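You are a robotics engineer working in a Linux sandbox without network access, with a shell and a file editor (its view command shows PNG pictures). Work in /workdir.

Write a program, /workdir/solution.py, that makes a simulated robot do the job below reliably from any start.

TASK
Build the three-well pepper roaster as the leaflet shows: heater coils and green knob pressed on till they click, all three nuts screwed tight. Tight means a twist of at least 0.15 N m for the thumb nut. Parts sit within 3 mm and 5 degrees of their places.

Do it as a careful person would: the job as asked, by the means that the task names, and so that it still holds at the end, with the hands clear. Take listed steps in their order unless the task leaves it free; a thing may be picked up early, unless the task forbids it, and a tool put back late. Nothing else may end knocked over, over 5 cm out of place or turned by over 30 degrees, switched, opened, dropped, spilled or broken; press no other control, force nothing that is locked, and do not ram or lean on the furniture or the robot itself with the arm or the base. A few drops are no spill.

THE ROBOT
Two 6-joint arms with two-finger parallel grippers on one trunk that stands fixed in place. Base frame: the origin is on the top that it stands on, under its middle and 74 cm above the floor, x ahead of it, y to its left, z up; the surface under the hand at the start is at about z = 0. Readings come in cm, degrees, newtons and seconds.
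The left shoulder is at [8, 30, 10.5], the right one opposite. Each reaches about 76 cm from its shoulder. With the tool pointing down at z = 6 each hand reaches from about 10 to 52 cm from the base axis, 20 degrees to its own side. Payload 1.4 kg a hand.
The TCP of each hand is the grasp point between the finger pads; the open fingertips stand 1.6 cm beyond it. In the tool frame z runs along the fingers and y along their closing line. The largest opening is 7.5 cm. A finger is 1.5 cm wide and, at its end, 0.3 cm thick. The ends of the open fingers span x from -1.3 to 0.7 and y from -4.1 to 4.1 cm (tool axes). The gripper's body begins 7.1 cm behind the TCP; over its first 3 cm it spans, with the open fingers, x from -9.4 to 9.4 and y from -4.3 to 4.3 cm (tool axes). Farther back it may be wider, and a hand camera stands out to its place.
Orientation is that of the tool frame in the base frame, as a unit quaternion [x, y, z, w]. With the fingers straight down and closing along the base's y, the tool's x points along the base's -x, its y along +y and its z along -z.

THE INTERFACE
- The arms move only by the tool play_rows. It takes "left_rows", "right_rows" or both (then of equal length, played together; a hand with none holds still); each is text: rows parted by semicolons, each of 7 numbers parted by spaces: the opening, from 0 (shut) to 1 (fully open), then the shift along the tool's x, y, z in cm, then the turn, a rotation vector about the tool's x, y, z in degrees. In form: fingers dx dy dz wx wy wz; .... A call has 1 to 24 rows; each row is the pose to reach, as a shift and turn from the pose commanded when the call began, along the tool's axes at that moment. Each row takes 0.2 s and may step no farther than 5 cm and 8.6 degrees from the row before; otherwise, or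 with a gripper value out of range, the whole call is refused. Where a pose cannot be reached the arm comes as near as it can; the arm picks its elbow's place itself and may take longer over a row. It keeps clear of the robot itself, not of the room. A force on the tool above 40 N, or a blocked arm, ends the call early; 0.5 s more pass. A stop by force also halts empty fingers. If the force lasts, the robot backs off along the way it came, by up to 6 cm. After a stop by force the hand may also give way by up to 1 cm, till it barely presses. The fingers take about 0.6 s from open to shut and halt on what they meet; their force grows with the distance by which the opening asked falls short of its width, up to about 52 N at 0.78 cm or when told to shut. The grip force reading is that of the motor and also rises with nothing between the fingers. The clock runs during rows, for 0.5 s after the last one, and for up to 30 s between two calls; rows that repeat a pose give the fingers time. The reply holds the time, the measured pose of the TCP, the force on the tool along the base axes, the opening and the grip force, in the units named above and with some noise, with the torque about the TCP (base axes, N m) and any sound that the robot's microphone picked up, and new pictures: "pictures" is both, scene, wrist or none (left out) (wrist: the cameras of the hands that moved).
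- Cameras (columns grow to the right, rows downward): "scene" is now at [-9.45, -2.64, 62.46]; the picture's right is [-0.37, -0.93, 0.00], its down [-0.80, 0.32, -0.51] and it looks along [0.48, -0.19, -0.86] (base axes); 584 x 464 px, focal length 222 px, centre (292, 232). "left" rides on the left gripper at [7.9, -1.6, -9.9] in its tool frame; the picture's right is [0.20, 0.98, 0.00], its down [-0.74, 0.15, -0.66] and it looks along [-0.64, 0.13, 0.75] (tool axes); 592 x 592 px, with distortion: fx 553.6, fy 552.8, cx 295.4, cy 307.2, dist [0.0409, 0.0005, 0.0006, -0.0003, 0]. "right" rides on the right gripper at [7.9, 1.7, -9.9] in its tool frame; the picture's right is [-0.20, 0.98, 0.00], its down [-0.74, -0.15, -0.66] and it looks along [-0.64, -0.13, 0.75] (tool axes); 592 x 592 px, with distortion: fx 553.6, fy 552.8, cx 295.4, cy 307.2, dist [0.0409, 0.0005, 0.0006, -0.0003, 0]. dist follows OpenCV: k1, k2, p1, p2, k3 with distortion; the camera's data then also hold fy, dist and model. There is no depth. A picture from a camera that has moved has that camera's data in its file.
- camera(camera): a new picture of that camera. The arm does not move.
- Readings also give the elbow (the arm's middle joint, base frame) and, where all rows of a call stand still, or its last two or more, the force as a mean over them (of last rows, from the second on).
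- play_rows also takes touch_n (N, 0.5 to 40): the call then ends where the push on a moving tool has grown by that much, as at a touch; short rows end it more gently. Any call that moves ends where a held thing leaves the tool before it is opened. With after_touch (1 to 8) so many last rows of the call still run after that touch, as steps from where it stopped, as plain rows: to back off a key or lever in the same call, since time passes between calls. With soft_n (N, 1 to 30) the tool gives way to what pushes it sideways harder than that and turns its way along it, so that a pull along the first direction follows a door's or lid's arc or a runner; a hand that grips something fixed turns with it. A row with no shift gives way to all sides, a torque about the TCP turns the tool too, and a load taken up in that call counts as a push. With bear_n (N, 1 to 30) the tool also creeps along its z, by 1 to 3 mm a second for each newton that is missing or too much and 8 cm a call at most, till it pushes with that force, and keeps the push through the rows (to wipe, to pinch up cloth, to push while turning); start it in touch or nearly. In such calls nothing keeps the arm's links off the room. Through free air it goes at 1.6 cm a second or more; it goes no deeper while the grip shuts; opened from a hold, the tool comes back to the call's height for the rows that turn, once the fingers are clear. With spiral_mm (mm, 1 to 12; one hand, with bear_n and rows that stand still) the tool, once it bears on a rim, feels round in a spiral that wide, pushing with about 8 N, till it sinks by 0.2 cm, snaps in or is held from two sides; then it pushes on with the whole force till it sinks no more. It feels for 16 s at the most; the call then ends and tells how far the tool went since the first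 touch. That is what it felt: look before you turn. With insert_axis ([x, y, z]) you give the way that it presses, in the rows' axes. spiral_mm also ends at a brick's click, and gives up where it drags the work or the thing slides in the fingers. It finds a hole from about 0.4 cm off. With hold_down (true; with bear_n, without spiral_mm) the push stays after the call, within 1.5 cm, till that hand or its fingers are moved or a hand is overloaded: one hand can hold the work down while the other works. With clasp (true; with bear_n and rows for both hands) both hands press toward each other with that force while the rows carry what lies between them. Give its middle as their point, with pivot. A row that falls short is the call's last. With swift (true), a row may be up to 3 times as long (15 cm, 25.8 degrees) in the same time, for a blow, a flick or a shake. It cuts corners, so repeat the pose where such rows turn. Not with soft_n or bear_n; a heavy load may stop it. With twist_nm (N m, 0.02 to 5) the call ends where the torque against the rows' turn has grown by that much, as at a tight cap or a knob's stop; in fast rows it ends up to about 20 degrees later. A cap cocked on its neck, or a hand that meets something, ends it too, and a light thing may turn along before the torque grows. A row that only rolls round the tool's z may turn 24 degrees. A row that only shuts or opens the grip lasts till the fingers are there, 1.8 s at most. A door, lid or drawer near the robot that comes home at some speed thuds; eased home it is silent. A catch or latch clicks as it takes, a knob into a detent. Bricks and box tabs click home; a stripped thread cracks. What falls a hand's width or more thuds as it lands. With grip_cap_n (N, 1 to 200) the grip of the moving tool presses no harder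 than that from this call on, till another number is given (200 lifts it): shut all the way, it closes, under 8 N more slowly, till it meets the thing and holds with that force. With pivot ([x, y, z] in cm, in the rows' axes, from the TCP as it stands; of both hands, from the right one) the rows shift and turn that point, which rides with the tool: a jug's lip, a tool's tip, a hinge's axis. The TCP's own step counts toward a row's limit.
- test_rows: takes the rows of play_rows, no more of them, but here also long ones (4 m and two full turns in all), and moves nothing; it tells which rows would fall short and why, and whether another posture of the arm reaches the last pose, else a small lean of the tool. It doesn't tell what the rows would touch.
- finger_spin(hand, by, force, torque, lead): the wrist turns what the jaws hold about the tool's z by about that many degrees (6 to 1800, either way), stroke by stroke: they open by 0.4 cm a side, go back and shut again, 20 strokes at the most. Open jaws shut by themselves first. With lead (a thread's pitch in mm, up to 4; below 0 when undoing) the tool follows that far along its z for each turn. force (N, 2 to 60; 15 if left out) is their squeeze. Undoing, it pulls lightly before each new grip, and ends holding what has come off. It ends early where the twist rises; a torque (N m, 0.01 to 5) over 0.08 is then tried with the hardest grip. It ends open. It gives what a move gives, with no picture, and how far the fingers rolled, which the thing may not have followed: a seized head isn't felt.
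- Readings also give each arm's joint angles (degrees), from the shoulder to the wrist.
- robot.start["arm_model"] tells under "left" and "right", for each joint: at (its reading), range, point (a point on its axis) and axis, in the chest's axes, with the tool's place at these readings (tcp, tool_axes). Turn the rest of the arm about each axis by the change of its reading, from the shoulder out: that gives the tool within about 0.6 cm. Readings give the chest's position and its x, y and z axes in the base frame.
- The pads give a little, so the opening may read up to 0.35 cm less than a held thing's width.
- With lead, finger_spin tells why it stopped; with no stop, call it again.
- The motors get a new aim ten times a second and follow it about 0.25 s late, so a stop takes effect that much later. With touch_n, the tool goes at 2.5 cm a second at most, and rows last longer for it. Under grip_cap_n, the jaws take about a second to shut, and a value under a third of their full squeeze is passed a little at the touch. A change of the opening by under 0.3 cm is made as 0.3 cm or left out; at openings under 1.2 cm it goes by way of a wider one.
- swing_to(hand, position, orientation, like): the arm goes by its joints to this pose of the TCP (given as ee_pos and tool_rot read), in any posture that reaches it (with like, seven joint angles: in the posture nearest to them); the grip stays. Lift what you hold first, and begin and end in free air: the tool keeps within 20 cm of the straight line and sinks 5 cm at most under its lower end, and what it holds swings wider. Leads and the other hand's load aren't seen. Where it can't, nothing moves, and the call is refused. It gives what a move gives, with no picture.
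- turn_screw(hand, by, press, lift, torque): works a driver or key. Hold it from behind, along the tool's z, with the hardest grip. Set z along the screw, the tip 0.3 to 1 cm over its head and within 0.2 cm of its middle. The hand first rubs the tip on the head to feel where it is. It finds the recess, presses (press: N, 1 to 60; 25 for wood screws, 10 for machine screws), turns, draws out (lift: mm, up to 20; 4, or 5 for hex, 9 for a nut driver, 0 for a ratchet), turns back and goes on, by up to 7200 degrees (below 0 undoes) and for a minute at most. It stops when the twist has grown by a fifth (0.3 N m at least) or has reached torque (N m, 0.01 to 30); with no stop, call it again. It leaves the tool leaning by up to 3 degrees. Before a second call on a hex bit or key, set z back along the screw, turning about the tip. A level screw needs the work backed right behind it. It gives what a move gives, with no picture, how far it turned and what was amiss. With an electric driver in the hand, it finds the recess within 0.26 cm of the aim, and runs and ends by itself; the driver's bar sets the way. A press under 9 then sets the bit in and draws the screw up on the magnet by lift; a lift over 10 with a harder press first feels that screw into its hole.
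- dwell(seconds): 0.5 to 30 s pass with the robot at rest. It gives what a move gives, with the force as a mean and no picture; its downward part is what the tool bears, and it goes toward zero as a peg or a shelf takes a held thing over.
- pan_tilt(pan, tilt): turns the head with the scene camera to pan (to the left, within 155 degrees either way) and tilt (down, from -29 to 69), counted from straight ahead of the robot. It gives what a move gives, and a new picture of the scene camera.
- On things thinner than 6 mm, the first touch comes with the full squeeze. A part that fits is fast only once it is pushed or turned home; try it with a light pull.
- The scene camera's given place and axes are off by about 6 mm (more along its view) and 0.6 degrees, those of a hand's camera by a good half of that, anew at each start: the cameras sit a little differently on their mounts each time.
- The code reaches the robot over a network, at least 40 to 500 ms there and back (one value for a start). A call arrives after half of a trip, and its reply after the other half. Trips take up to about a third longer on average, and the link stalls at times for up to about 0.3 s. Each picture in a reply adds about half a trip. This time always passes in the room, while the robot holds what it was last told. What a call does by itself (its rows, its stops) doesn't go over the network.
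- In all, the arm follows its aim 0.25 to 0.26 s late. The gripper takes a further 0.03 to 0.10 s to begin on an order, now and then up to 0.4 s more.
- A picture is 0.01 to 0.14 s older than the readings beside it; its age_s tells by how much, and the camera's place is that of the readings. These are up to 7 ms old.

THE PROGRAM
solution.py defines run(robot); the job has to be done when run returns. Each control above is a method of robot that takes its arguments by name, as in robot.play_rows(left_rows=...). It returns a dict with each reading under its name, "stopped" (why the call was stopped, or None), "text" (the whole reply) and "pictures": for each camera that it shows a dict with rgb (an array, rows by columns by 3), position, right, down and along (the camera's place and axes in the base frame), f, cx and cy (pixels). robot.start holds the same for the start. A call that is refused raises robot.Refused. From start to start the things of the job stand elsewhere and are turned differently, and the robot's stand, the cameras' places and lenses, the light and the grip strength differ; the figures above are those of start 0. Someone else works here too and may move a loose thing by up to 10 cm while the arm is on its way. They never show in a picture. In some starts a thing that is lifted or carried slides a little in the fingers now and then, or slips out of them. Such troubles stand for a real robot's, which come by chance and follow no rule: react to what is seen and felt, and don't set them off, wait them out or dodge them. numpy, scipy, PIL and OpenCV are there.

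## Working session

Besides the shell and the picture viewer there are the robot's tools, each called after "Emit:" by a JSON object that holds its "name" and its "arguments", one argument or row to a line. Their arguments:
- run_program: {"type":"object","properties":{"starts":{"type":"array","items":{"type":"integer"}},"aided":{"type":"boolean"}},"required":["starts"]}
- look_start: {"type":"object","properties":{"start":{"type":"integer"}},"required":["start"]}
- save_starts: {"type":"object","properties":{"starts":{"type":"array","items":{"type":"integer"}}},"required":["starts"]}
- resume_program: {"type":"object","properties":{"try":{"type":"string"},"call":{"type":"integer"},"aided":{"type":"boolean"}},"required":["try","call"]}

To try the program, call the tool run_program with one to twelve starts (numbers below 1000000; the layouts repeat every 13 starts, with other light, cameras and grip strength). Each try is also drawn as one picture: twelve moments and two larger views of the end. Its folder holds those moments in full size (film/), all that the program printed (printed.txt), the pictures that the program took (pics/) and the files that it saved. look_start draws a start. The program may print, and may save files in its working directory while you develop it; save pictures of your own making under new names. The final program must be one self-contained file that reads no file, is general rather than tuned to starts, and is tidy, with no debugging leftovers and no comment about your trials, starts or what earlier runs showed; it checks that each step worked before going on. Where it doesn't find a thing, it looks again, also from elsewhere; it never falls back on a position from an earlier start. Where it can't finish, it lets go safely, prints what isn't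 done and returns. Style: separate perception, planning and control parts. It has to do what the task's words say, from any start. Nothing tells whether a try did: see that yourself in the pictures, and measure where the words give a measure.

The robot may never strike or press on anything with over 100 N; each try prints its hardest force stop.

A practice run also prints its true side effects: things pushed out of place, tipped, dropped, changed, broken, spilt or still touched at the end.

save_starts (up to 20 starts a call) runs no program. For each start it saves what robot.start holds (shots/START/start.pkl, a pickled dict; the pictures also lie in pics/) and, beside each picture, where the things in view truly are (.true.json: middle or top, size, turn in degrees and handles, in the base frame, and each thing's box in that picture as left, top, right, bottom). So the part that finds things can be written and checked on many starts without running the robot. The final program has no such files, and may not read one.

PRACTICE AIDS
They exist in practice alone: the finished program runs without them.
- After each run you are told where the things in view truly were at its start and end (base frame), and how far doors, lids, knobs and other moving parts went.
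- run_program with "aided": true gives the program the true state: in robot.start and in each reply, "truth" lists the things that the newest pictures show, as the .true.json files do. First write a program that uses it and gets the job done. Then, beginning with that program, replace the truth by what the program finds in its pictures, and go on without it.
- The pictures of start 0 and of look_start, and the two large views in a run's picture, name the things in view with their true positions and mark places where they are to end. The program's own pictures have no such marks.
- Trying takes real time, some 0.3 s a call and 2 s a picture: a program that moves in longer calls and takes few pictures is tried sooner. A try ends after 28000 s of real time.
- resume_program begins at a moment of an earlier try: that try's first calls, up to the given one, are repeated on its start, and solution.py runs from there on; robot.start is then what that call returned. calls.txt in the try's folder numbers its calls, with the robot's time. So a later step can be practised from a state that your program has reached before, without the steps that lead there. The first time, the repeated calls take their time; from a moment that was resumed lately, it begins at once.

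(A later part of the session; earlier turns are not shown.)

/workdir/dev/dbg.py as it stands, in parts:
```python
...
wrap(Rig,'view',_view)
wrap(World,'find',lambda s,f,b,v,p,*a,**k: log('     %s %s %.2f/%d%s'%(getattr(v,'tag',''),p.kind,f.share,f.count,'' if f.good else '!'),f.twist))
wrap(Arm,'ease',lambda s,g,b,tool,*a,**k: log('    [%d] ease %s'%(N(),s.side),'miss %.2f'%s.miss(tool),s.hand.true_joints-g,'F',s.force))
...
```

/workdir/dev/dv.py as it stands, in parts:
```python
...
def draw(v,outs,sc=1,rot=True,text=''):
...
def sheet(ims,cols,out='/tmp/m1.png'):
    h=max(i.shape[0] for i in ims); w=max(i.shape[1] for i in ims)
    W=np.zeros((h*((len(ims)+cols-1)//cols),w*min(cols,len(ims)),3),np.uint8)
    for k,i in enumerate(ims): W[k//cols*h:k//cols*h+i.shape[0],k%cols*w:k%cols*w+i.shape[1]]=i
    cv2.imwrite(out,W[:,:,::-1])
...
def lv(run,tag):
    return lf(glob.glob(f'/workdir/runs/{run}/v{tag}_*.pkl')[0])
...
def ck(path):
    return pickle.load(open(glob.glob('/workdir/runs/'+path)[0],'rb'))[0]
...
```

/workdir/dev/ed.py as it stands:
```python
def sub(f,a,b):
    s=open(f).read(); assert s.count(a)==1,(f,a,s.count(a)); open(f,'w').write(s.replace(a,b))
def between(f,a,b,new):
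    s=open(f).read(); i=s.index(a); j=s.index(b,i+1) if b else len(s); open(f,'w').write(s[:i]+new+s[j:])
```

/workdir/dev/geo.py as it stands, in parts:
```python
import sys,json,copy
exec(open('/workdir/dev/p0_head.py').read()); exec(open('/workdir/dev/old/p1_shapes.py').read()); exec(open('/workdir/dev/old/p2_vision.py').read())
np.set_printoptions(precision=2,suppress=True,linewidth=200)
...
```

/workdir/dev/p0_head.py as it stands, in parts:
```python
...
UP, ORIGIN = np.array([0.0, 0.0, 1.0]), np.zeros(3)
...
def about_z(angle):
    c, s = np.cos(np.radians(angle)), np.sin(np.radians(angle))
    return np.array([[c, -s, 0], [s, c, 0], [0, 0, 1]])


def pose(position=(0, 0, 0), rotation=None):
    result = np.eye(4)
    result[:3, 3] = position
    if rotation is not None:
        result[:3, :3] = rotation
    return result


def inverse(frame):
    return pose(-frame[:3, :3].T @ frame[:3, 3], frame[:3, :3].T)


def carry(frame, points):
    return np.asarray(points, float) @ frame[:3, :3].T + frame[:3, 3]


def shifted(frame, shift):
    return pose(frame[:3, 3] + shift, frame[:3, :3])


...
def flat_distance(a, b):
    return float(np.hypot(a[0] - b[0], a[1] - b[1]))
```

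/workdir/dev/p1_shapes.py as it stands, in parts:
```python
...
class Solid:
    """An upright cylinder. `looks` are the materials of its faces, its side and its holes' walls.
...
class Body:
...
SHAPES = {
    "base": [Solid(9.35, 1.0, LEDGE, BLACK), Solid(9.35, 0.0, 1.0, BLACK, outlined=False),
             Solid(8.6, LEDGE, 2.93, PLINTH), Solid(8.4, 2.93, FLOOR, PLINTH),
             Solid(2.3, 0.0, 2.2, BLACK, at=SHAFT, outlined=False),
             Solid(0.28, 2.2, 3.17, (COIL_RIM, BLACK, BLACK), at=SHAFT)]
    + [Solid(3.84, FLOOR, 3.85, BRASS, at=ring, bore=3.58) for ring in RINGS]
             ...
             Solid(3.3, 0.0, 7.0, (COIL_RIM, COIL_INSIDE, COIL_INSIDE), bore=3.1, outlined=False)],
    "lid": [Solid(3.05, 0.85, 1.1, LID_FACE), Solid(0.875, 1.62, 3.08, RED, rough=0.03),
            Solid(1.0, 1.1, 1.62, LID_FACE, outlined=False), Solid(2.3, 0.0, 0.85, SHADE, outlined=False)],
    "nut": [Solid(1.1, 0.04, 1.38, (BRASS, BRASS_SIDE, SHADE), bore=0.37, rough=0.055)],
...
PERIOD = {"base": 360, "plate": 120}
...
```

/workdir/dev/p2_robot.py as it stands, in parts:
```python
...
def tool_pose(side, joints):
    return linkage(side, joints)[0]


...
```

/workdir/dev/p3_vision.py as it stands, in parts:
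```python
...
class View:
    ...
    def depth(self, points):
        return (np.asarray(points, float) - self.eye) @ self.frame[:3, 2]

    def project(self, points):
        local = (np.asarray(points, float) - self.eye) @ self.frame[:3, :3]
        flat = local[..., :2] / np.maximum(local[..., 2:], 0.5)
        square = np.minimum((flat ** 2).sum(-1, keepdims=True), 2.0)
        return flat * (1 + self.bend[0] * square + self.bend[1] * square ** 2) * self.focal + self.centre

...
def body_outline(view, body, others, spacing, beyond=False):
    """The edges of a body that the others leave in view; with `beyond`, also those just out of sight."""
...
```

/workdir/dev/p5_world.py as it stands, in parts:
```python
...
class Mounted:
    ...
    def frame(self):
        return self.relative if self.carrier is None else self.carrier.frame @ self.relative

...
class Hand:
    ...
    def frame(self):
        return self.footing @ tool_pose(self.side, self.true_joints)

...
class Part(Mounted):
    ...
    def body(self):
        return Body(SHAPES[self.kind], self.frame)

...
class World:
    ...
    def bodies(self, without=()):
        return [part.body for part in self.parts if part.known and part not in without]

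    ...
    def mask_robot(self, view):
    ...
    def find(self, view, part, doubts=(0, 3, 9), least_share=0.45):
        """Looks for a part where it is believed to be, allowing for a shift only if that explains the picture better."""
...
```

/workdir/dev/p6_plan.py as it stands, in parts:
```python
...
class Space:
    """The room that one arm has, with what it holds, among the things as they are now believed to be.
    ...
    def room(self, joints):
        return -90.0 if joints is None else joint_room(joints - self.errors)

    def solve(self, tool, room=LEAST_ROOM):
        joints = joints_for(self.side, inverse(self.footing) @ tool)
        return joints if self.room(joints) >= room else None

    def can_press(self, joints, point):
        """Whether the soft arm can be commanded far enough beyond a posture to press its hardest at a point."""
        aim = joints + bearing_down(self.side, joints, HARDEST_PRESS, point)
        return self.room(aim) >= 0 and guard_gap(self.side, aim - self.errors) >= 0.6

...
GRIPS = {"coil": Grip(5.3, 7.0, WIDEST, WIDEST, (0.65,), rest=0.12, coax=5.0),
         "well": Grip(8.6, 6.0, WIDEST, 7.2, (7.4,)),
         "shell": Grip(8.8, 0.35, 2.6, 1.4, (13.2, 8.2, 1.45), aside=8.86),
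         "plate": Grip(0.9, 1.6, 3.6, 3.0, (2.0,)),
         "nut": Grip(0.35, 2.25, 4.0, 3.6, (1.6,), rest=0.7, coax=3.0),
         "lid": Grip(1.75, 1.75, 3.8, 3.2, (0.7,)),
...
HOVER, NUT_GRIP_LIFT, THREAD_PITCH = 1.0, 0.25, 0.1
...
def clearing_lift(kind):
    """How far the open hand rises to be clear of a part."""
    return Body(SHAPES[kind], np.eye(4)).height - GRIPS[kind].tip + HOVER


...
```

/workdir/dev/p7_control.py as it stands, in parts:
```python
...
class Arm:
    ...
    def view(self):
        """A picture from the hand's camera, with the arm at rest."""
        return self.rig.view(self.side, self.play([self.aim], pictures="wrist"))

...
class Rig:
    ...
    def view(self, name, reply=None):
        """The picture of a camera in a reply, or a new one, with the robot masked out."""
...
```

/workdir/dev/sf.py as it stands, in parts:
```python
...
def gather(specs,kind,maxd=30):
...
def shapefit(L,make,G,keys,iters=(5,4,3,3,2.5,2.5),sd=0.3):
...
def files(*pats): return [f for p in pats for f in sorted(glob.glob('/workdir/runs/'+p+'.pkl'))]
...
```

```bash
cd /workdir/dev
cat > sl.py <<'E'
from dv import *
# show fits: args run:tag:kind[:x,y]
ims=[]
for a in sys.argv[1:]:
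    run,tag,kind,*xy=a.split(':'); d=lv(run,tag); W=d['world']; v=W.view(d['name'],d['picture']); W.mask_robot(v)
    ps=[p for p in W.parts if p.kind==kind and p.known]
    p=min(ps,key=lambda p:flat_distance(p.place,eval(xy[0])) if xy else np.linalg.norm(p.place-v.eye))
    f=W.find(v,p,least_share=0.0); o=body_outline(v,p.body,W.bodies([p]),4)
    im=draw(v,[o],1,rot=False); c=v.project(carry(p.frame,UP*p.body.height/2)); r=int(np.clip(2.6*max(p.body.radius,p.body.height/2)*v.focal[0]/v.depth(p.place),60,592))
    im=cv2.resize(cv2.getRectSubPix(im,(r,r),tuple(map(float,c))),(330,330),interpolation=cv2.INTER_CUBIC)
    im=np.ascontiguousarray(im if d['name']=='scene' else im[::-1,::-1]); cv2.putText(im,'%s %.2f/%d'%(a[4:],f.share,f.count),(4,14),0,0.45,(255,255,0),1); ims.append(im)
sheet(ims,4)
E
cd ../runs; grep -h -B4 -m2 "lose lid" 028_start0/log.txt | cut -c1-110 | head -12; for s in 2 7 8 11; do echo s$s; grep -E " (lid|knob|coil) 0\.[012]" 028_start$s/log.txt | awk '{print $1,$2,$3}' | head -14 | tr '\n' ';'; echo; done
```

```text
     042_right lid 0.40/34! [ 0.02  0.02  0.02 -0.    0.01 -0.01]
    [44] ease right miss 0.24 [ 0.05 -0.34 -0.28  0.07  0.03  0.11] F [0.6 2.9 1.7]
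     045_right coil 0.70/285 [-0.07  0.01 -0.   -0.09  0.02  0.04]
     045_right lid 0.28/10! [-0.17  0.06 -0.   -0.01 -0.01 -0.  ]
  [45] lose lid [14.14 14.88 -0.  ]
--
  [63] look_at right [13.  15.   0.7] True ['lid']
     063_right coil 0.79/147 [-0.48  0.13  0.01  0.29  0.71  0.19]
     063_right coil 0.96/70 [-0.03  0.16  0.19  0.12 -0.07  0.04]
     063_right lid 0.29/14! [ 0.14  0.16  0.04  0.02 -0.01 -0.02]
  [63] lose lid [9.72 1.54 0.  ]
s2
024_right coil 0.02/8!;160_scene coil 0.13/12!;160_scene knob 0.01/0!;185_right coil 0.04/1!;195_scene coil 0.12/10!;195_scene knob 0.01/0!;208_right coil 0.04/2!;210_right coil 0.01/0!;215_right coil 0.02/1!;224_right coil 0.02/3!;225_scene coil 0.12/12!;225_scene knob 0.01/0!;241_scene coil 0.08/2!;241_scene knob 0.01/0!;
s7
005_scene knob 0.00/0!;005_scene knob 0.00/0!;005_scene knob 0.00/0!;005_scene knob 0.00/0!;093_right lid 0.01/0!;099_right lid 0.25/7!;101_scene coil 0.04/4!;101_scene coil 0.00/0!;101_scene coil 0.04/4!;101_scene lid 0.27/10!;101_scene lid 0.12/1!;101_scene lid 0.02/0!;104_scene knob 0.00/0!;104_scene coil 0.24/15!;
s8
081_left lid 0.27/20!;081_left lid 0.25/9!;083_scene coil 0.10/4!;083_scene coil 0.22/21!;083_scene coil 0.05/6!;083_scene lid 0.01/0!;083_scene lid 0.03/0!;085_scene coil 0.11/4!;085_scene coil 0.17/18!;085_scene coil 0.23/22!;085_scene lid 0.01/0!;088_scene coil 0.10/4!;088_scene coil 0.22/21!;088_scene coil 0.17/18!;
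s11
015_left coil 0.04/10!;763_scene lid 0.00/0!;763_scene lid 0.00/0!;763_scene lid 0.02/0!;765_scene lid 0.00/0!;765_scene lid 0.00/0!;765_scene lid 0.03/0!;768_scene lid 0.00/0!;768_scene lid 0.11/3!;768_scene lid 0.15/6!;770_scene lid 0.00/0!;770_scene lid 0.00/0!;772_scene lid 0.00/0!;772_scene lid 0.00/0!;
```

```bash
cd /workdir/dev; python sl.py 028_start0:045:lid:14,15 028_start0:063:lid:9.7,1.5 028_start0:132:coil:28.5,0.6 028_start0:810:lid:9.7,1.5 028_start2:856:lid:20.8,-8.7 028_start2:966:lid:20.8,-8.7 028_start7:099:lid:18,2 028_start7:1080:knob 028_start8:813:lid:16,33 028_start8:1022:knob 028_start8:1056:knob 028_start11:761:lid:8,12
```

```text
(no output)
```

View /tmp/m1.png

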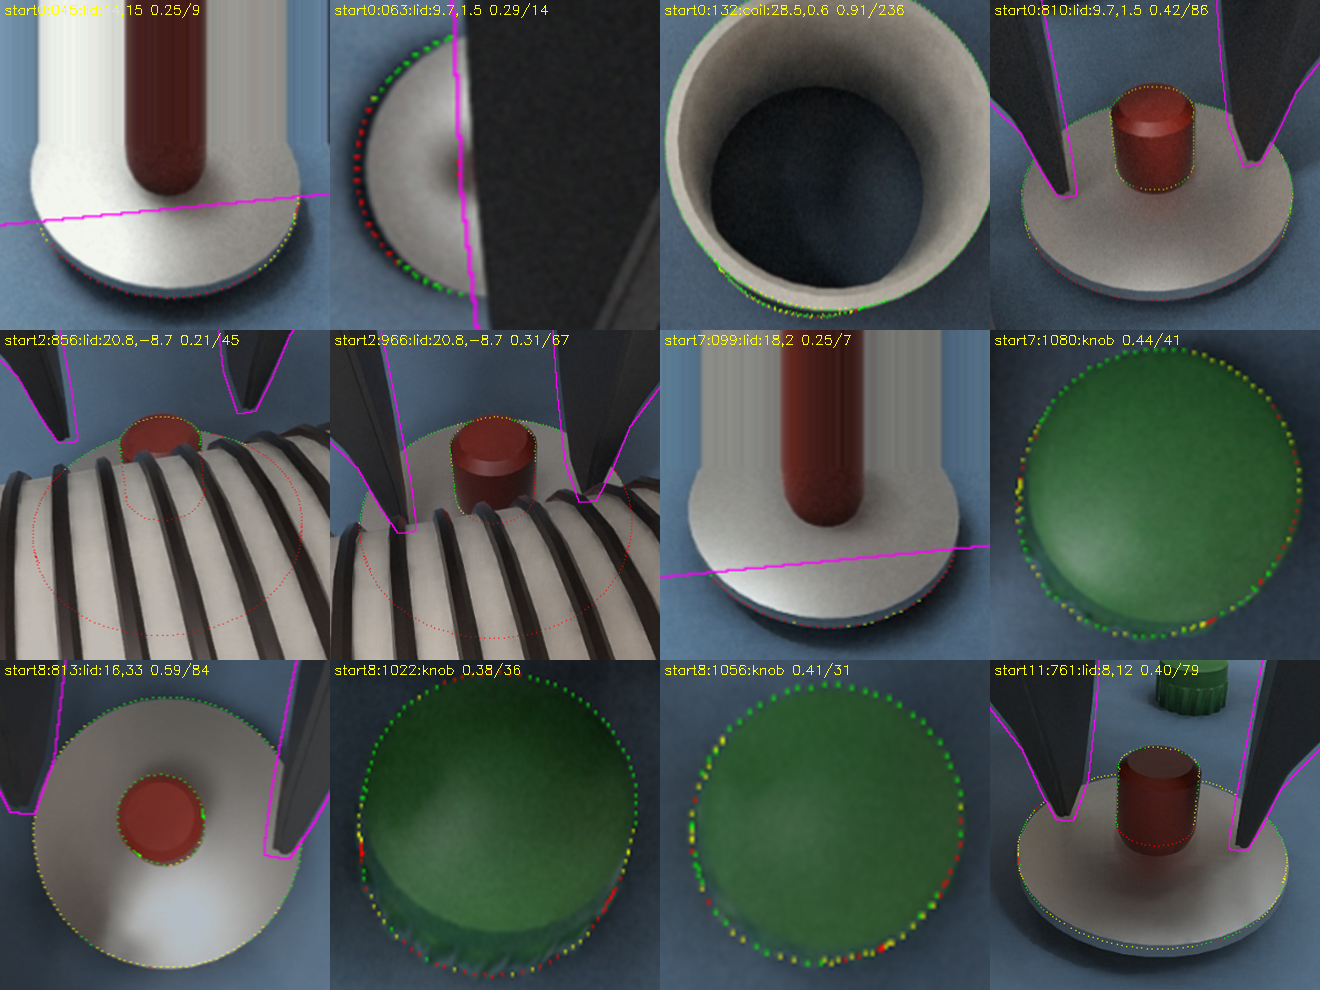

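```bash
cd /workdir/dev; cat > /tmp/t.py <<'E'
import sys; sys.path.insert(0,'/workdir/dev')
from sf import *
def lid(G): return [Solid(G['R'],G['z0'],G['z1'],(LID_FACE,STEEL,STEEL)),Solid(G['k'],G['k0'],G['k1'],RED,rough=0.03),Solid(G['kt'],G['k1'],G['k2'],RED,rough=0.03),Solid(1.0,G['z1'],G['k0'],LID_FACE,outlined=False),Solid(2.3,0,G['z0'],SHADE,outlined=False)]
G=dict(R=3.05,z0=0.85,z1=1.1,k=0.88,k0=1.55,k1=2.9,kt=0.74,k2=3.1); SHAPES['lid']=lid(G)
fs=files('028_start0/v[89]*t','028_start8/v[89]*t','028_start11/v[78]*t','028_start7/v[89]*t')[::3]
L=gather(fs,'lid',22); L=[e for e in L if e[1][2,3]<0.5]; G=shapefit(L,lid,G,[k for k in G if k not in('z0',)],sd=0.1)
ims=[]
for v,F,oth in L[::len(L)//8][:8]:
    im=draw(v,[body_outline(v,Body(lid(G),F),oth,4)],1,rot=False); c=v.project(carry(F,UP*1.2)); ims.append(cv2.getRectSubPix(im,(300,300),tuple(map(float,c)))[::-1,::-1])
sheet(ims,4)
E
python /tmp/t.py; cd ../runs; grep -n "pick coil" 028_start1/log.txt 028_start6/log.txt 028_start2/log.txt | cut -c1-130
```

```text
23 views; share [0.29 0.64 0.7  0.87] R=3.052(0.004) z1=1.154(0.002) k=0.879(0.001) k0=1.640(0.006) k1=3.135(0.006) kt=0.747(0.005) k2=3.300(0.006)
028_start1/log.txt:62:[16 t=60] pick coil [29.78 22.73] left pitch 50 yaw -15 roll 0 merit 2.8 1.2
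028_start1/log.txt:135:[51 t=166] pick coil [29.02  1.7 ] right pitch 7 yaw 54 roll 0 merit 2.8 2.4
028_start1/log.txt:197:[85 t=250] pick coil [31.81 11.61] right pitch 14 yaw 61 roll 0 merit 2.1 1.4
028_start1/log.txt:233:[100 t=296] pick coil [31.82 11.62] right pitch 21 yaw 61 roll 0 merit 2.8 1.3
028_start1/log.txt:272:[123 t=355] pick coil [29.07  7.01] right pitch 7 yaw 60 roll 0 merit 2.5 1.3
028_start6/log.txt:67:[16 t=63] pick coil [29.07 25.22] left pitch 50 yaw 6 roll 0 merit 2.6 1.2
028_start6/log.txt:144:[57 t=192] pick coil [28.92 10.17] right pitch -10 yaw -179 roll 0 merit 2.3 2.1
028_start6/log.txt:216:[72 t=246] pick coil [28.93 10.17] right pitch 14 yaw 58 roll 0 merit 2.6 2.1
028_start6/log.txt:275:[110 t=350] pick coil [37.17 -0.01] right pitch 14 yaw 45 roll 0 merit 2.8 1.4
028_start6/log.txt:311:[131 t=408] pick coil [33.08  6.99] right pitch 21 yaw 54 roll 0 merit 2.8 1.3
028_start2/log.txt:72:[15 t=48] pick coil [29.41 12.13] right pitch 21 yaw 39 roll 0 merit 2.7 2.3
028_start2/log.txt:99:[27 t=101] pick coil [32.57 21.54] left pitch 50 yaw -18 roll 0 merit 2.8 1.2
028_start2/log.txt:284:[161 t=543] pick coil [33.99  2.43] right pitch 7 yaw -6 roll 0 merit 2.5 2.4
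028_start2/log.txt:346:[195 t=626] pick coil [32.22 -7.32] right pitch 14 yaw 18 roll 0 merit 2.7 1.4
```

View /tmp/m1.png

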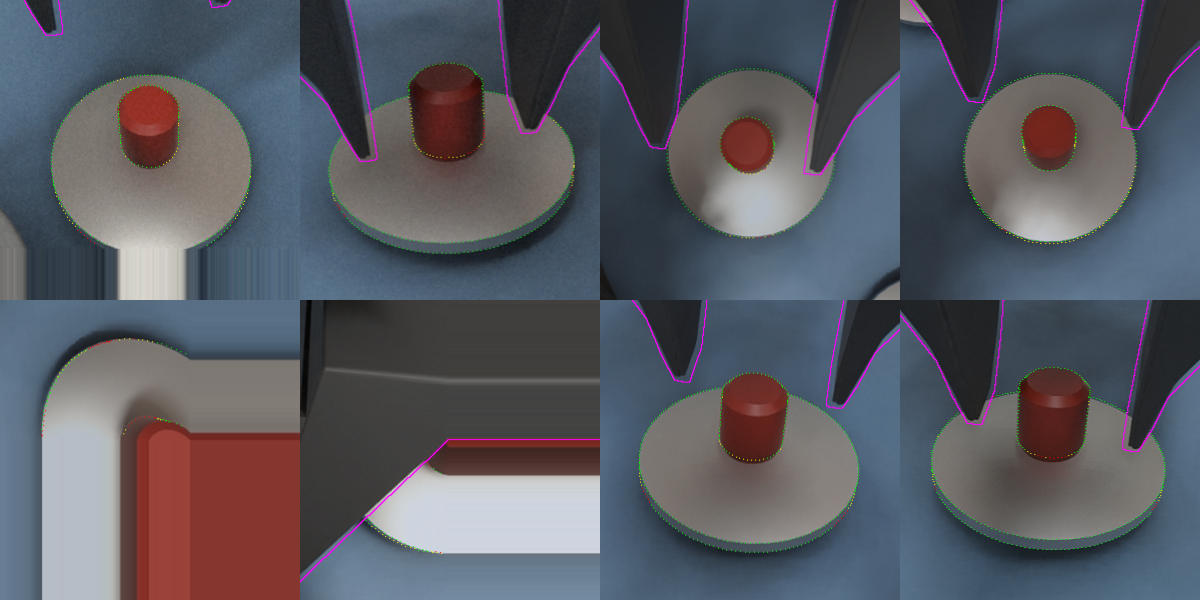

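```bash
cd /workdir/runs; sed -n 62,134p 028_start1/log.txt | grep -v "_scene\|_left \(lid\|well\|nut\|knob\|shell\)" | cut -c1-150 | awk 'NR>6' | head -56
```

```text
     022_left coil 0.78/273 [ 0.09  0.13 -0.01 -0.08 -0.26  0.13]
     022_left coil 0.59/67 [ 0.01  0.05 -0.02 -0.25 -0.05  0.04]
    [24] ease left miss 0.12 [-0.69 -0.08  0.05  0.04 -0.66 -0.25] F [ 1.  -1.3 -1.1]
     025_left coil 0.50/237 [-0.12  0.07 -0.04  0.03  0.17  0.02]
     025_left coil 0.51/73 [-0.42  0.22 -0.   -0.01  0.06 -0.04]
     028_left coil 0.52/243 [-0.06  0.07  0.05 -0.05 -0.26 -0.02]
  [28] picked gap 6.86 [ 0.08  0.03 -0.11  0.14 -0.06  0.2 ]
     030_left base 0.80/215 [ 0.09 -0.45  0.54 -1.13 -0.04  0.1 ]
     030_left coil 0.56/244 [ 0.    0.03  0.03 -0.42 -0.22 -0.01]
    [31] ease left miss 0.30 [ 0.28 -0.38  0.13  0.58  0.42 -0.31] F [-2.3  1.4 -2.7]
    [32] ease left miss 0.16 [-0.25 -0.11  0.11 -0.16 -0.2  -0.2 ] F [-1.5  1.2 -2.3]
     033_left base 0.82/258 [ 0.11 -0.1   0.12 -0.16  0.06  0.1 ]
     033_left coil 0.56/242 [-0.    0.02  0.01 -0.19 -0.05 -0.  ]
    [34] ease left miss 0.11 [-0.13  0.06  0.05 -0.11  0.01  0.02] F [-0.4  1.3 -2.3]
    [35] ease left miss 0.05 [-0.    0.07  0.08 -0.19 -0.06  0.03] F [-0.3  1.1 -1.9]
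     036_left base 0.82/274 [-0.01 -0.05 -0.01 -0.01  0.19  0.03]
     036_left coil 0.56/247 [-0.    0.01  0.01 -0.14 -0.03 -0.  ]
    [37] ease left miss 0.28 [ 0.07 -0.32 -0.83  1.01  0.13  0.02] F [-1.3  1.4  0.9]
    [38] push 0 [0.  0.1 1.1] [-0.    0.08  0.22] []
   [38] sink coil gate 0.7 True from [0.03 0.01 0.94] to [ 0.    0.1   0.24  0.2  -0.05 -0.16] TRUE [28.3, -11.2] [4.1, 11.6] tilt 1
    [39] push 8 [ 0.9 -1.   6.3] [-0.03 -0.05  0.32] []
    [40] push 15 [-0.8 -0.2 14.2] [-0.09 -0.02  0.25] []
  [41 t=135] stopped in row 5 (left hand): the arm was blocked; the commanded pose is now the measured one
    [41] push 22 [-1.   2.2  2.8] [-0.07  0.01  0.14] []
  [42 t=138] heard: snap | stopped in row 9 (left hand): the arm was blocked; the commanded pose is now the measured one
    [42] push 28 [-0.6  0.9  1. ] [-0.17  0.17 -0.05] ['snap']
    [43] push 0 [-2.9  3.5  1.5] [-0.11  0.13  0.04] ['snap']
     046_left base 0.82/355 [ 0.01 -0.03 -0.02  0.06  0.05 -0.04]
     046_left coil 0.69/316 [ 0.01 -0.02  0.03 -0.45 -0.35  0.  ]
  [46] fitted [ 0.01 -0.02  0.03] lean 0.3 TRUE [28.2, -11.0] [3.2, 10.6] tilt 0
CHECKPOINT coil46 call 46 t 143.4
  [48 t=156] heard: pop
  [49 t=156] recover coil []
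the left arm did not get to its goal
CHECKPOINT trouble49 call 49 t 156.5
```

```bash
cd /workdir/dev; python - <<'E'
from ed import *
sub('p1_shapes.py','''    "lid": [Solid(3.05, 0.85, 1.1, LID_FACE), Solid(0.875, 1.62, 3.08, RED, rough=0.03),
            Solid(1.0, 1.1, 1.62, LID_FACE, outlined=False), Solid(2.3, 0.0, 0.85, SHADE, outlined=False)],''','''    "lid": [Solid(3.05, 0.8, 1.1, (LID_FACE, STEEL, STEEL)), Solid(0.88, 1.53, 3.06, RED, rough=0.03),
            Solid(0.75, 3.06, 3.22, RED, rough=0.03), Solid(1.0, 1.1, 1.53, LID_FACE, outlined=False),
            Solid(2.3, 0.0, 0.8, SHADE, outlined=False)],''')
E
cat > sp.py <<'E'
from dv import *
P=pickle.load(open(glob.glob('/workdir/runs/'+sys.argv[1])[0]+'/plays.pkl','rb'))
for n,side,load,aims,j,F,tw,gap,gf in P:
    if int(sys.argv[2])<=n<=int(sys.argv[3]): print(n,side[0],load,'aim',aims[-1].round(0),'off',(j-aims[-1]).round(1),'tcp',tool_pose(side,j)[:3,3].round(1),'F',F.round(0),'tw %.2f gap %.2f'%(tw,gap))
E
python sp.py 028_start1 43 50; python sp.py 028_start2 153 160; grep -h "did not get to its goal" -B1 ../runs/028_*/log.txt | grep recover | cut -c1-50 | tr '\n' ';'; head -c 600 ../runs/028_start1/calls.txt; sed -n '47,50p' ../runs/028_start1/calls.txt | cut -c1-200
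```

```text
43 l coil aim [ 61.  11. 109.   9.  91.   0.] off [0.1 0.  0.5 1.1 0.2 0.1] tcp [ 28.6 -10.6  10.1] F [-3.  4.  2.] tw 0.13 gap 6.86
44 l None aim [ 61.  11. 109.   9.  91.   0.] off [ 0.1 -0.   0.5  1.1  0.1  0.1] tcp [ 28.5 -10.6  10.1] F [-1.  0.  0.] tw -0.02 gap 7.49
45 l None aim [ 61.   9. 103.  18.  91.   0.] off [-0.   2.   1.6 -0.4  0.1 -0.4] tcp [ 28.3 -10.2  11.4] F [-0.  0. -4.] tw 0.02 gap 7.49
46 l None aim [ 61.   9. 103.  18.  91.   0.] off [-0.   2.1  1.4  0.2  0.1 -0.4] tcp [ 28.3 -10.1  11.3] F [-0.  2. -3.] tw 0.05 gap 7.49
49 l None aim [-30. -51.  99.  61.  89.  -2.] off [19.   1.5 -1.5 -0.2 16.9  3. ] tcp [21.8 37.8 36.7] F [ 0.  1. -3.] tw -0.06 gap 7.49
153 l coil aim [70. 26. 88. 12. 97.  8.] off [ 0.2  0.2  1.   0.  -0.1  0. ] tcp [ 25.6 -21.3  11.7] F [-2.  6. -2.] tw 0.03 gap 6.83
154 l None aim [70. 26. 88. 12. 97.  8.] off [ 0.1  0.2  0.9  1.  -0.5 -0.1] tcp [ 25.5 -21.   11.5] F [-2.  6. -2.] tw 0.02 gap 7.50
155 l None aim [70. 24. 83. 20. 97.  8.] off [ 0.1  1.6  1.1  0.2 -0.4  0. ] tcp [ 25.2 -20.6  13.1] F [-2.  3. -3.] tw 0.06 gap 7.50
156 l None aim [70. 24. 83. 20. 97.  8.] off [ 0.1  1.5  1.1  0.6 -0.4  0. ] tcp [ 25.2 -20.5  13. ] F [-2.  4. -2.] tw 0.04 gap 7.50
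159 l None aim [-30. -51. 100.  59.  90.   2.] off [18.4  2.9 -3.4 -0.1 16.4  2.7] tcp [22.7 38.  37.5] F [-0.  2.  4.] tw -0.10 gap 7.50
  [49 t=156] recover coil [];  [324 t=943] recover well [];  [471 t=1341] recover well [];  [187 t=588] recover well [];  [127 t=361] recover well [];  [266 t=762] recover plate [];  [769 t=2047] recover lid [];  [159 t=536] recover coil [];  [55 t=185] recover coil [];  [296 t=869] recover plate [];1 3.7 s play_rows
2 7.0 s play_rows
3 9.8 s play_rows
4 13.2 s play_rows
5 13.3 s camera
6 21.1 s play_rows
7 24.7 s play_rows
8 24.7 s camera
9 29.8 s play_rows
10 33.8 s play_rows
11 34.6 s play_rows
12 40.4 s play_rows
13 45.0 s play_rows
14 45.8 s play_rows
15 46.6 s camera
16 59.9 s play_rows
17 62.9 s play_rows
18 63.7 s play_rows
19 69.3 s play_rows
20 73.7 s play_rows
21 78.1 s play_rows
22 78.8 s play_rows
23 84.6 s play_rows
24 85.4 s play_rows
25 86.1 s play_rows
26 88.9 s play_rows
27 90.5 s play_rows
28 91.2 s play_rows
29 97.6 s play_rows
30 98.3 s play_rows
31 104.2 s play_rows
47 143.9 s camera
48 155.6 s play_rows
49 156.5 s play_rows
50 156.6 s camera
```

```bash
cd /workdir/dev; cat > sr.py <<'E'
from dv import *
# raw pictures: run:tag ... (optional size first)
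a=sys.argv[1:]; s=int(a.pop(0)) if a[0].isdigit() else 440; ims=[]
for x in a:
    run,tag=x.split(':'); d=lv(run,tag); im=np.asarray(d['picture']['rgb']); im=im if d['name']=='scene' else im[::-1,::-1]
    im=(255*(cv2.resize(np.ascontiguousarray(im),(s*im.shape[1]//im.shape[0],s),interpolation=cv2.INTER_AREA)/255.)**.75).astype(np.uint8); cv2.putText(im,x,(4,14),0,0.45,(255,255,0),1); ims.append(im)
sheet(ims,1350//ims[0].shape[1])
E
python sr.py 028_start1:036 028_start1:046 028_start2:156; python sp.py 028_start0 55 400 | grep -A2 "None aim.*gap 7.[45]" | grep -B1 -A2 -m6 "xx"; python - <<'E'
import pickle,glob,sys
sys.path.insert(0,'.')
from dv import *
for r in sorted(glob.glob('../runs/028*')):
    P=pickle.load(open(r+'/plays.pkl','rb')); o=r[-7:]
    for a,b,c in zip(P,P[1:],P[2:]):
        if a[2]=='coil' and b[2] is None and b[7]>7.3:
            T=tool_pose(b[1],b[4]); o+=' | p%.0f rose %.1f F%s'%(np.degrees(np.arccos(-T[2,2])),tool_pose(c[1],c[4])[2,3]-T[2,3],(T[:3,:3].T@b[5]).round(0)[1])
    print(o)
E
```

```text
_start0 | p24 rose 3.0 F-2.0 | p3 rose 2.9 F0.0 | p9 rose 3.0 F-2.0
_start1 | p49 rose 1.3 F-1.0 | p5 rose 3.0 F-2.0 | p23 rose 3.2 F0.0 | p9 rose 2.9 F-0.0
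start10 | p29 rose 4.2 F1.0 | p23 rose 3.0 F0.0 | p6 rose 3.0 F0.0
start11 | p17 rose 3.3 F-1.0 | p7 rose 3.2 F-1.0 | p17 rose 3.0 F-0.0 | p18 rose 3.8 F0.0
start12 | p17 rose 3.0 F-1.0 | p1 rose 3.2 F2.0 | p19 rose 3.0 F-2.0
_start2 | p53 rose 1.6 F1.0 | p9 rose 2.9 F-0.0 | p15 rose 2.9 F-3.0
_start4 | p15 rose 3.4 F1.0 | p15 rose 3.0 F1.0 | p21 rose 2.9 F2.0
_start6 | p47 rose 1.1 F0.0 | p13 rose 3.0 F-2.0 | p13 rose 3.6 F-0.0 | p20 rose 2.8 F1.0
_start7 | p27 rose 2.9 F-1.0 | p3 rose 3.0 F3.0 | p8 rose 3.0 F-3.0
_start8 | p14 rose 3.5 F0.0 | p14 rose 3.4 F2.0 | p8 rose 3.0 F-0.0
_start9 | p1 rose 3.0 F-0.0 | p6 rose 3.0 F-0.0 | p17 rose 2.9 F0.0
```

View /tmp/m1.png

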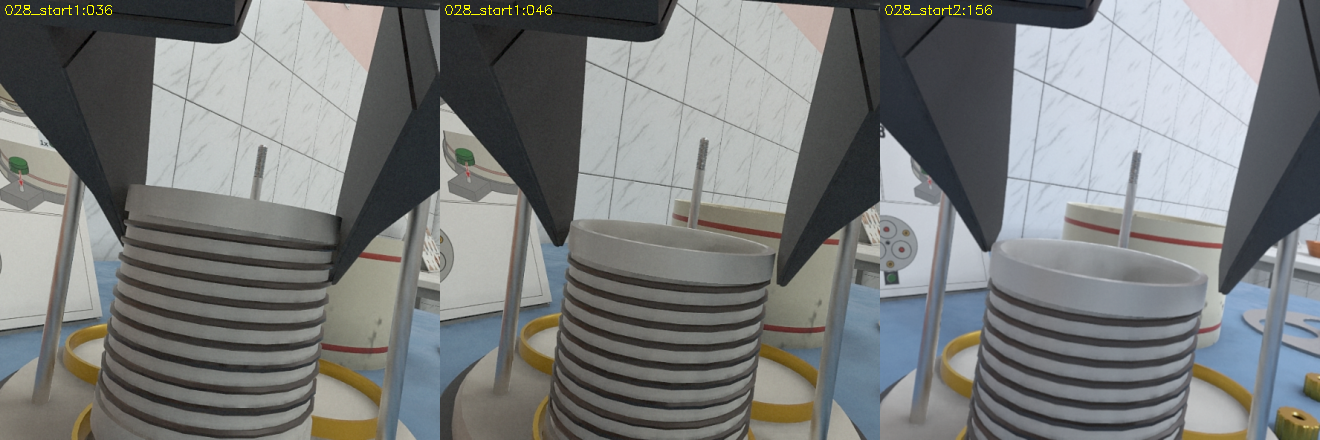

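```bash
cd /workdir/runs; k() { grep -v "^     \|CHECKP\|look_at\|\] ease\|\] push" $1/log.txt | awk -v a=$2 -v b=$3 '{n=$0; if (match(n,/\[[0-9]+/)) {c=substr(n,RSTART+1,RLENGTH-1)+0}; if (c>=a && c<=b) print}' | cut -c1-135; }; k 028_start1 85 175; echo; k 028_start6 57 170 | grep -v "sink.*True"; echo; k 028_start11 70 110; cd ../dev; python sp.py 028_start0 22 27 | cut -c1-140
```

```text
[85 t=250] pick coil [31.81 11.61] right pitch 14 yaw 61 roll 0 merit 2.1 1.4
  [98 t=292] recover coil [(7.49, [31.7, 11.2, 6.2])]
the fingers do not get round the coil
[100 t=296] pick coil [31.82 11.62] right pitch 21 yaw 61 roll 0 merit 2.8 1.3
  [113] picked gap 6.89 [-0.1   0.01 -0.2  -0.04 -0.32 -0.06]
  [113 t=329] recover coil [(6.89, [31.5, 11.3, 9.6])]
the right arm cannot set the coil down
  [114 t=333] recover coil [(6.89, [31.5, 11.0, 25.3])]
the right arm cannot set the coil down
[123 t=355] pick coil [29.07  7.01] right pitch 7 yaw 60 roll 0 merit 2.5 1.3
  [134] picked gap 6.89 [ 0.07  0.    0.07  0.12 -0.05 -0.04]
   [143] sink coil gate 0.7 True from [ 0.06 -0.05  1.03] to [-0.02  0.09  0.21  0.27 -0.08  0.01] TRUE [35.2, -15.1] [4.2, 11.6] tilt 
  [147 t=418] heard: snap
  [151] fitted [-0.01  0.   -0.  ] lean 0.2 TRUE [35.1, -15.0] [3.2, 10.6] tilt 0
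[152 t=423] pick well [44.   10.79] right pitch 35 yaw 50 roll 0 merit 2.4 1.6
  [163] picked gap 5.90 [-0.37 -0.   -0.32  0.21 -0.32  0.05]

[57 t=192] pick coil [28.92 10.17] right pitch -10 yaw -179 roll 0 merit 2.3 2.1
  [60] lose lid [27.33 -1.15  0.  ]
  [60] lose coil [28.9  10.11  0.  ]
  [60 t=202] recover coil [(7.5, [29.8, 10.5, 12.8])]
the coil is not where it was
[72 t=246] pick coil [28.93 10.17] right pitch 14 yaw 58 roll 0 merit 2.6 2.1
  [89] picked gap 6.89 [-0.03 -0.01 -0.21  0.05 -0.59 -0.02]
  [105 t=344] heard: snap
  [109] fitted [ 0.01 -0.01  0.  ] lean 0.2 TRUE [28.2, -19.0] [3.2, 10.6] tilt 0
[110 t=350] pick coil [37.17 -0.01] right pitch 14 yaw 45 roll 0 merit 2.8 1.4
  [120] picked gap 6.93 [-0.25 -0.   -0.26 -0.16 -0.83  0.14]
  [120 t=379] recover coil [(6.93, [36.8, -0.5, 8.8])]
the right arm cannot set the coil down
  [121 t=384] recover coil [(6.93, [36.9, -0.5, 24.7])]
the right arm cannot set the coil down
[131 t=408] pick coil [33.08  6.99] right pitch 21 yaw 54 roll 0 merit 2.8 1.3
  [141] picked gap 6.93 [-0.07 -0.    0.08 -0.24 -0.26  0.01]
  [157 t=486] heard: snap
  [161] fitted [ 0.03  0.03 -0.02] lean 0.1 TRUE [35.1, -15.0] [3.2, 10.6] tilt 0
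[162 t=491] pick well [46.77  8.2 ] right pitch 42 yaw 41 roll 0 merit 2.8 1.6

  [70 t=204] heard: snap
  [74] fitted [0.01 0.02 0.03] lean 0.1 TRUE [30.2, 1.8] [3.2, 10.6] tilt 0
[75 t=210] pick coil [31.13 29.29] left pitch 14 yaw -7 roll 0 merit 2.8 1.4
  [85] picked gap 6.93 [ 0.06 -0.   -0.08 -0.3   0.05 -0.15]
  [85 t=236] recover coil [(6.93, [30.8, 29.3, 9.3])]
the left arm cannot set the coil down
  [86 t=240] recover coil [(6.93, [31.0, 29.3, 25.3])]
the left arm cannot set the coil down
[96 t=274] pick coil [17.27 -9.14] right pitch 21 yaw 60 roll 0 merit 2.8 1.4
  [106] picked gap 6.93 [-0.16 -0.01  0.01 -0.04 -0.4   0.16]
22 r None aim [64. 47. 38. 72. 92. -3.] off [-0.2 -1.2  1.1 -0.  -0.3  0.8] tcp [28.8 14.8 13.6] F [-3. -6. -3.] tw -0.03 gap 7.50
23 r None aim [65. 42. 52. 61. 91. -2.] off [-0.   0.3 -0.6  0.4  0.2  0.1] tcp [28.2 15.5 10.9] F [-0. -0.  0.] tw -0.05 gap 7.50
24 r None aim [65. 42. 51. 62. 91. -2.] off [-0.1  0.  -0.1  0.2 -0.1  0. ] tcp [28.2 15.5 10.9] F [-0. -0. -0.] tw -0.01 gap 7.50
26 r None aim [64. 41. 59. 55. 91. -2.] off [-0.1  0.7  0.8 -0.2 -0.2 -0.3] tcp [28.1 15.3  7.1] F [-2. -4. -3.] tw 0.05 gap 7.50
27 r None aim [64. 41. 59. 55. 91. -2.] off [-0.1  0.7  0.8 -0.2 -0.2 -0.3] tcp [28.2 15.3  7.1] F [-1. -4. -3.] tw 0.05 gap 7.50
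```

```bash
cd /workdir/runs; for s in 0 1 2; do grep -B9 "fingers do not get round" 028_start$s/log.txt | grep -v "lid\|recover\|knob\|base\|^--\|nut" | cut -c1-112 | tail -11; echo; done; cd ../dev; cat > /tmp/t.py <<'E'
import sys; sys.path.insert(0,'/workdir/dev')
from dv import *
for r in ('028_start0/ck_trouble341*','028_start7/ck_trouble284*','028_start1/ck_trouble113*','028_start6/ck_trouble120*','028_start11/ck_trouble85*'):
    j=ck(r); W=j.world; a=[a for a in j.arms.values() if a.load][0]; p=a.load; sp=Space(W,a.side,None,[p]); seat=W.base.frame@pose(p.seat); g=inverse(p.relative); G=GRIPS[p.kind]
    top=max(G.gates[0]+HOVER+0.5,clearing_lift(p.kind)); out=[]
    for yaw in range(0,360,PERIOD.get(p.kind,2)):
        js=[sp.solve(shifted(seat@pose(rotation=about_z(yaw))@g,l*UP),-9) for l in (top,0)]
        if all(x is not None for x in js): out.append((round(min(sp.gap(x,G.release,False) for x in js),2),yaw,[round(sp.room(x),1) for x in js],sp.can_press(js[1],seat[:3,3])))
    print(r,p.kind,sorted(out)[::-1][:4])
E
python /tmp/t.py
```

```text
     027_right well 0.97/54 [-0.01 -0.03 -0.01 -0.01  0.02 -0.03]
the fingers do not get round the coil
    [191] ease right miss 0.50 [-0.01 -0.97 -0.27  0.08 -0.16 -0.15] F [-0.8 -1.1  0.1]
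    [192] ease right miss 0.22 [-0.1  -1.    1.39 -0.64 -0.07  0.04] F [ 0.4  1.1 -1.3]
     193_right well 0.91/230 [ 0.13 -0.01  0.01  0.02  0.01 -0.09]
    [194] ease right miss 0.24 [ 0.2  -0.9   0.9  -0.58  0.14  0.07] F [-1.3 -1.3 -0.2]
    [195] ease right miss 0.04 [ 0.05 -0.29  0.48 -0.36  0.07  0.14] F [-0.5 -0.2  0.3]
     196_right well 0.89/226 [-0.01  0.   -0.05 -0.03  0.14 -0.01]
    [198] ease right miss 0.59 [-0.05  1.24  0.18 -0.09 -0.21 -0.1 ] F [-2.  -3.5 -3.3]
     199_right well 0.79/294 [ 0.04  0.04  0.01  0.04  0.15 -0.02]
the fingers do not get round the well

    [94] ease right miss 0.11 [-0.02 -0.15  0.04 -0.23 -0.08  0.05] F [-3.  -4.  -1.4]
     095_right coil 0.93/377 [-0.01 -0.03 -0.01  0.09 -0.06  0.  ]
     095_right well 0.90/172 [ 0.    0.01 -0.04 -0.11  0.14  0.01]
     095_right well 0.87/34 [-0.03 -0.02 -0.01 -0.01  0.05 -0.02]
    [97] ease right miss 0.41 [-0.04  0.69  0.44 -0.25  0.05  0.04] F [ 1.2  1.7 -0.1]
     098_right coil 0.83/556 [ 0.02  0.06  0.06  0.38 -0.12  0.02]
     098_right well 0.96/49 [ 0.01  0.   -0.    0.01  0.02 -0.01]
     098_right well 0.73/15 [-0.02 -0.01 -0.02 -0.01  0.04 -0.02]
the fingers do not get round the coil

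    [231] ease right miss 0.20 [ 0.02 -0.34  0.17  0.29  0.01 -0.1 ] F [ 0.8 -1.8 -1.1]
    [232] ease right miss 0.33 [-0.1  -0.28 -0.55  0.06 -0.06  0.06] F [-0.4 -1.9 -0.6]
     233_right well 0.90/211 [ 0.18 -0.04  0.03 -0.05 -0.06 -0.12]
    [234] ease right miss 0.27 [ 0.09 -0.52 -0.05 -0.01  0.07  0.11] F [-2.8 -3.8 -2. ]
    [235] ease right miss 0.07 [-0.04 -0.11 -0.02  0.03 -0.25 -0.04] F [-4.7 -5.2 -4.2]
     236_right well 0.89/220 [ 0.02 -0.01  0.01 -0.03  0.11 -0.02]
    [238] ease right miss 0.39 [ 0.11  0.66  0.25 -0.18 -0.06  0.01] F [3.8 4.9 1.4]
     239_right well 0.71/244 [-0.07  0.11  0.08  0.04  0.02  0.12]
the fingers do not get round the well

028_start0/ck_trouble341* plate [(np.float64(0.05), 240, [11.1, 19.0], np.True_)]
028_start7/ck_trouble284* plate [(np.float64(0.08), 240, [14.3, 22.0], np.True_)]
028_start1/ck_trouble113* coil [(np.float64(0.11), 202, [26.5, 28.7], np.True_), (np.float64(0.1), 260, [6.8, 13.8], np.True_), (np.float64(0.09), 262, [6.0, 13.0], np.True_), (np.float64(0.09), 204, [26.4, 28.6], np.True_)]
028_start6/ck_trouble120* coil [(np.float64(0.07), 72, [6.7, 13.8], np.True_), (np.float64(0.05), 264, [5.2, 12.3], np.True_), (np.float64(0.05), 262, [5.7, 12.8], np.True_), (np.float64(0.05), 206, [18.4, 25.4], np.True_)]
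028_start11/ck_trouble85* coil [(np.float64(0.08), 246, [17.0, 24.1], np.True_), (np.float64(0.08), 244, [17.5, 24.5], np.True_), (np.float64(0.08), 220, [22.3, 27.9], np.True_), (np.float64(0.08), 80, [7.3, 14.3], np.True_)]
```

```bash
cd /workdir/runs; k() { grep -v "^     \|CHECKP\|look_at\|\] ease\|\] push" $1/log.txt | awk -v a=$2 -v b=$3 '{n=$0; if (match(n,/\[[0-9]+/)) {c=substr(n,RSTART+1,RLENGTH-1)+0}; if (c>=a && c<=b) print}' | cut -c1-150; }; grep -n "pick nut" 028_start4/log.txt | cut -c1-100; k 028_start4 0 575 | sed -n '/pick nut/,$p' | awk '/stroke/{n++; if (n>3 && n%6) next} {print}' | head -28; echo;  k 028_start8 590 625 | head -14
```

```text
739:[419 t=1318] pick nut [ 12.76 -15.28] left pitch 21 yaw -88 roll 0 merit 2.8 1.9
[419 t=1318] pick nut [ 12.76 -15.28] left pitch 21 yaw -88 roll 0 merit 2.8 1.9
  [429] picked gap 2.18 [ 0.1   0.    0.23 -0.04  0.18 -0.05]
   [440] sink nut gate 1.6 True from [0.04 0.01 1.86] to [ 0.08 -0.07  0.61 -0.04  0.17 -0.06] TRUE [35.8, -0.3] [15.9, 17.3] tilt 0
  [443] fitted [0.   0.01 0.64] lean 0.0 TRUE [35.9, -0.4] [14.6, 16.0] tilt 0
    stroke 0 126 free 0.09 [0.] h 0.63
    stroke 1 126 free 0.09 [0.] h 0.59
    stroke 2 126 free 0.09 [-0.01] h 0.56
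    stroke 5 126 free 0.08 [0.01] h 0.45
    stroke 11 126 free 0.08 [-0.02] h 0.24
    stroke 17 126 free 0.08 [0.01] h 0.03
  [560 t=1672] stopped in row 14 (left hand): the held thing left the tool; the commanded pose is now the measured one
  [560 t=1672] recover nut [(0.0, [35.9, 2.3, 17.2])]
the left arm was stopped in row 14 (left hand): the held thing left the tool; the commanded pose is now the measured one
  [572 t=1705] stopped in row 6 (left hand): the held thing left the tool; the commanded pose is now the measured one
  [572 t=1705] recover nut [(0.0, [34.9, 1.0, 17.2])]
the left arm was stopped in row 6 (left hand): the held thing left the tool; the commanded pose is now the measured one
    stroke 4 126 free 0.52 [-0.01] h 0.00
    stroke 10 126 free 0.54 [0.03] h 0.00
    stroke 16 126 free 0.55 [0.07] h 0.00
    stroke 22 126 free 0.56 [0.02] h 0.00
    stroke 0 126 free 0.54 [0.] h 0.01
    stroke 2 126 free 0.57 [0.] h 0.00

  [617 t=1723] stopped in row 13 (left hand): the held thing left the tool; the commanded pose is now the measured one
  [617 t=1723] recover nut [(0.0, [27.7, 4.2, 15.9])]
the left arm was stopped in row 13 (left hand): the held thing left the tool; the commanded pose is now the measured one
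```

```bash
cd /workdir/runs; grep "stroke" 028_start4/log.txt | sed -n '16,21p' | cut -c1-110; cd ../dev; python sp.py 028_start4 548 560 | awk '{print $1,$(NF-3),$(NF-2),$(NF-1),$NF}' | tr '\n' ';'; echo; cd ../runs; for s in 0 2 7 8 11 12; do echo s$s; grep -B2 "CHECKPOINT tight" 028_start$s/log.txt | grep stroke | awk 'length($0)>50' | cut -c5-110; done; grep -n "stroke\|\[6[12][0-9].*recover" 028_start8/log.txt | grep -B2 -A3 recover | cut -c1-110 | head -8;  cd ../dev; python sp.py 028_start8 610 617 | awk '{print $1,$(NF-3),$(NF-2),$(NF-1),$NF}' | tr '\n' ';'
```

```text
    stroke 15 126 free 0.08 [0.02] h 0.10
    stroke 16 126 free 0.08 [-0.03] h 0.06
    stroke 17 126 free 0.08 [0.01] h 0.03
    stroke 0 126 free 0.58 [0.] h 0.02
    stroke 0 126 free 0.53 [0.] h 0.02
    stroke 1 126 free 0.53 [0.] h 0.00
548 tw 0.08 gap 2.14;549 tw 0.00 gap 4.03;551 tw -0.05 gap 4.03;552 tw -0.05 gap 2.11;553 tw 0.05 gap 2.11;554 tw 0.08 gap 2.14;555 tw 0.00 gap 4.03;557 tw -0.07 gap 4.03;558 tw -0.09 gap 2.11;559 tw 0.09 gap 2.11;
s0
stroke 16 135 free 0.07 [0.21 0.14 0.28] h 0.00
s2
s7
s8
stroke 18 123 free 0.10 [0.14 0.25 0.32] h 0.00
s11
s12
935:    stroke 11 123 free 0.11 [-0.04] h 0.24
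944:    stroke 12 123 free 0.11 [-0.04] h 0.20
946:  [617 t=1723] recover nut [(0.0, [27.7, 4.2, 15.9])]
967:    stroke 0 123 free 0.07 [0.] h 0.21
968:    stroke 1 123 free 0.07 [0.] h 0.17
969:    stroke 2 123 free 0.07 [0.05] h 0.14
610 tw 0.11 gap 2.16;611 tw 0.01 gap 3.93;613 tw -0.16 gap 3.96;614 tw -0.15 gap 3.96;615 tw -0.09 gap 2.13;616 tw 0.07 gap 2.07;
```

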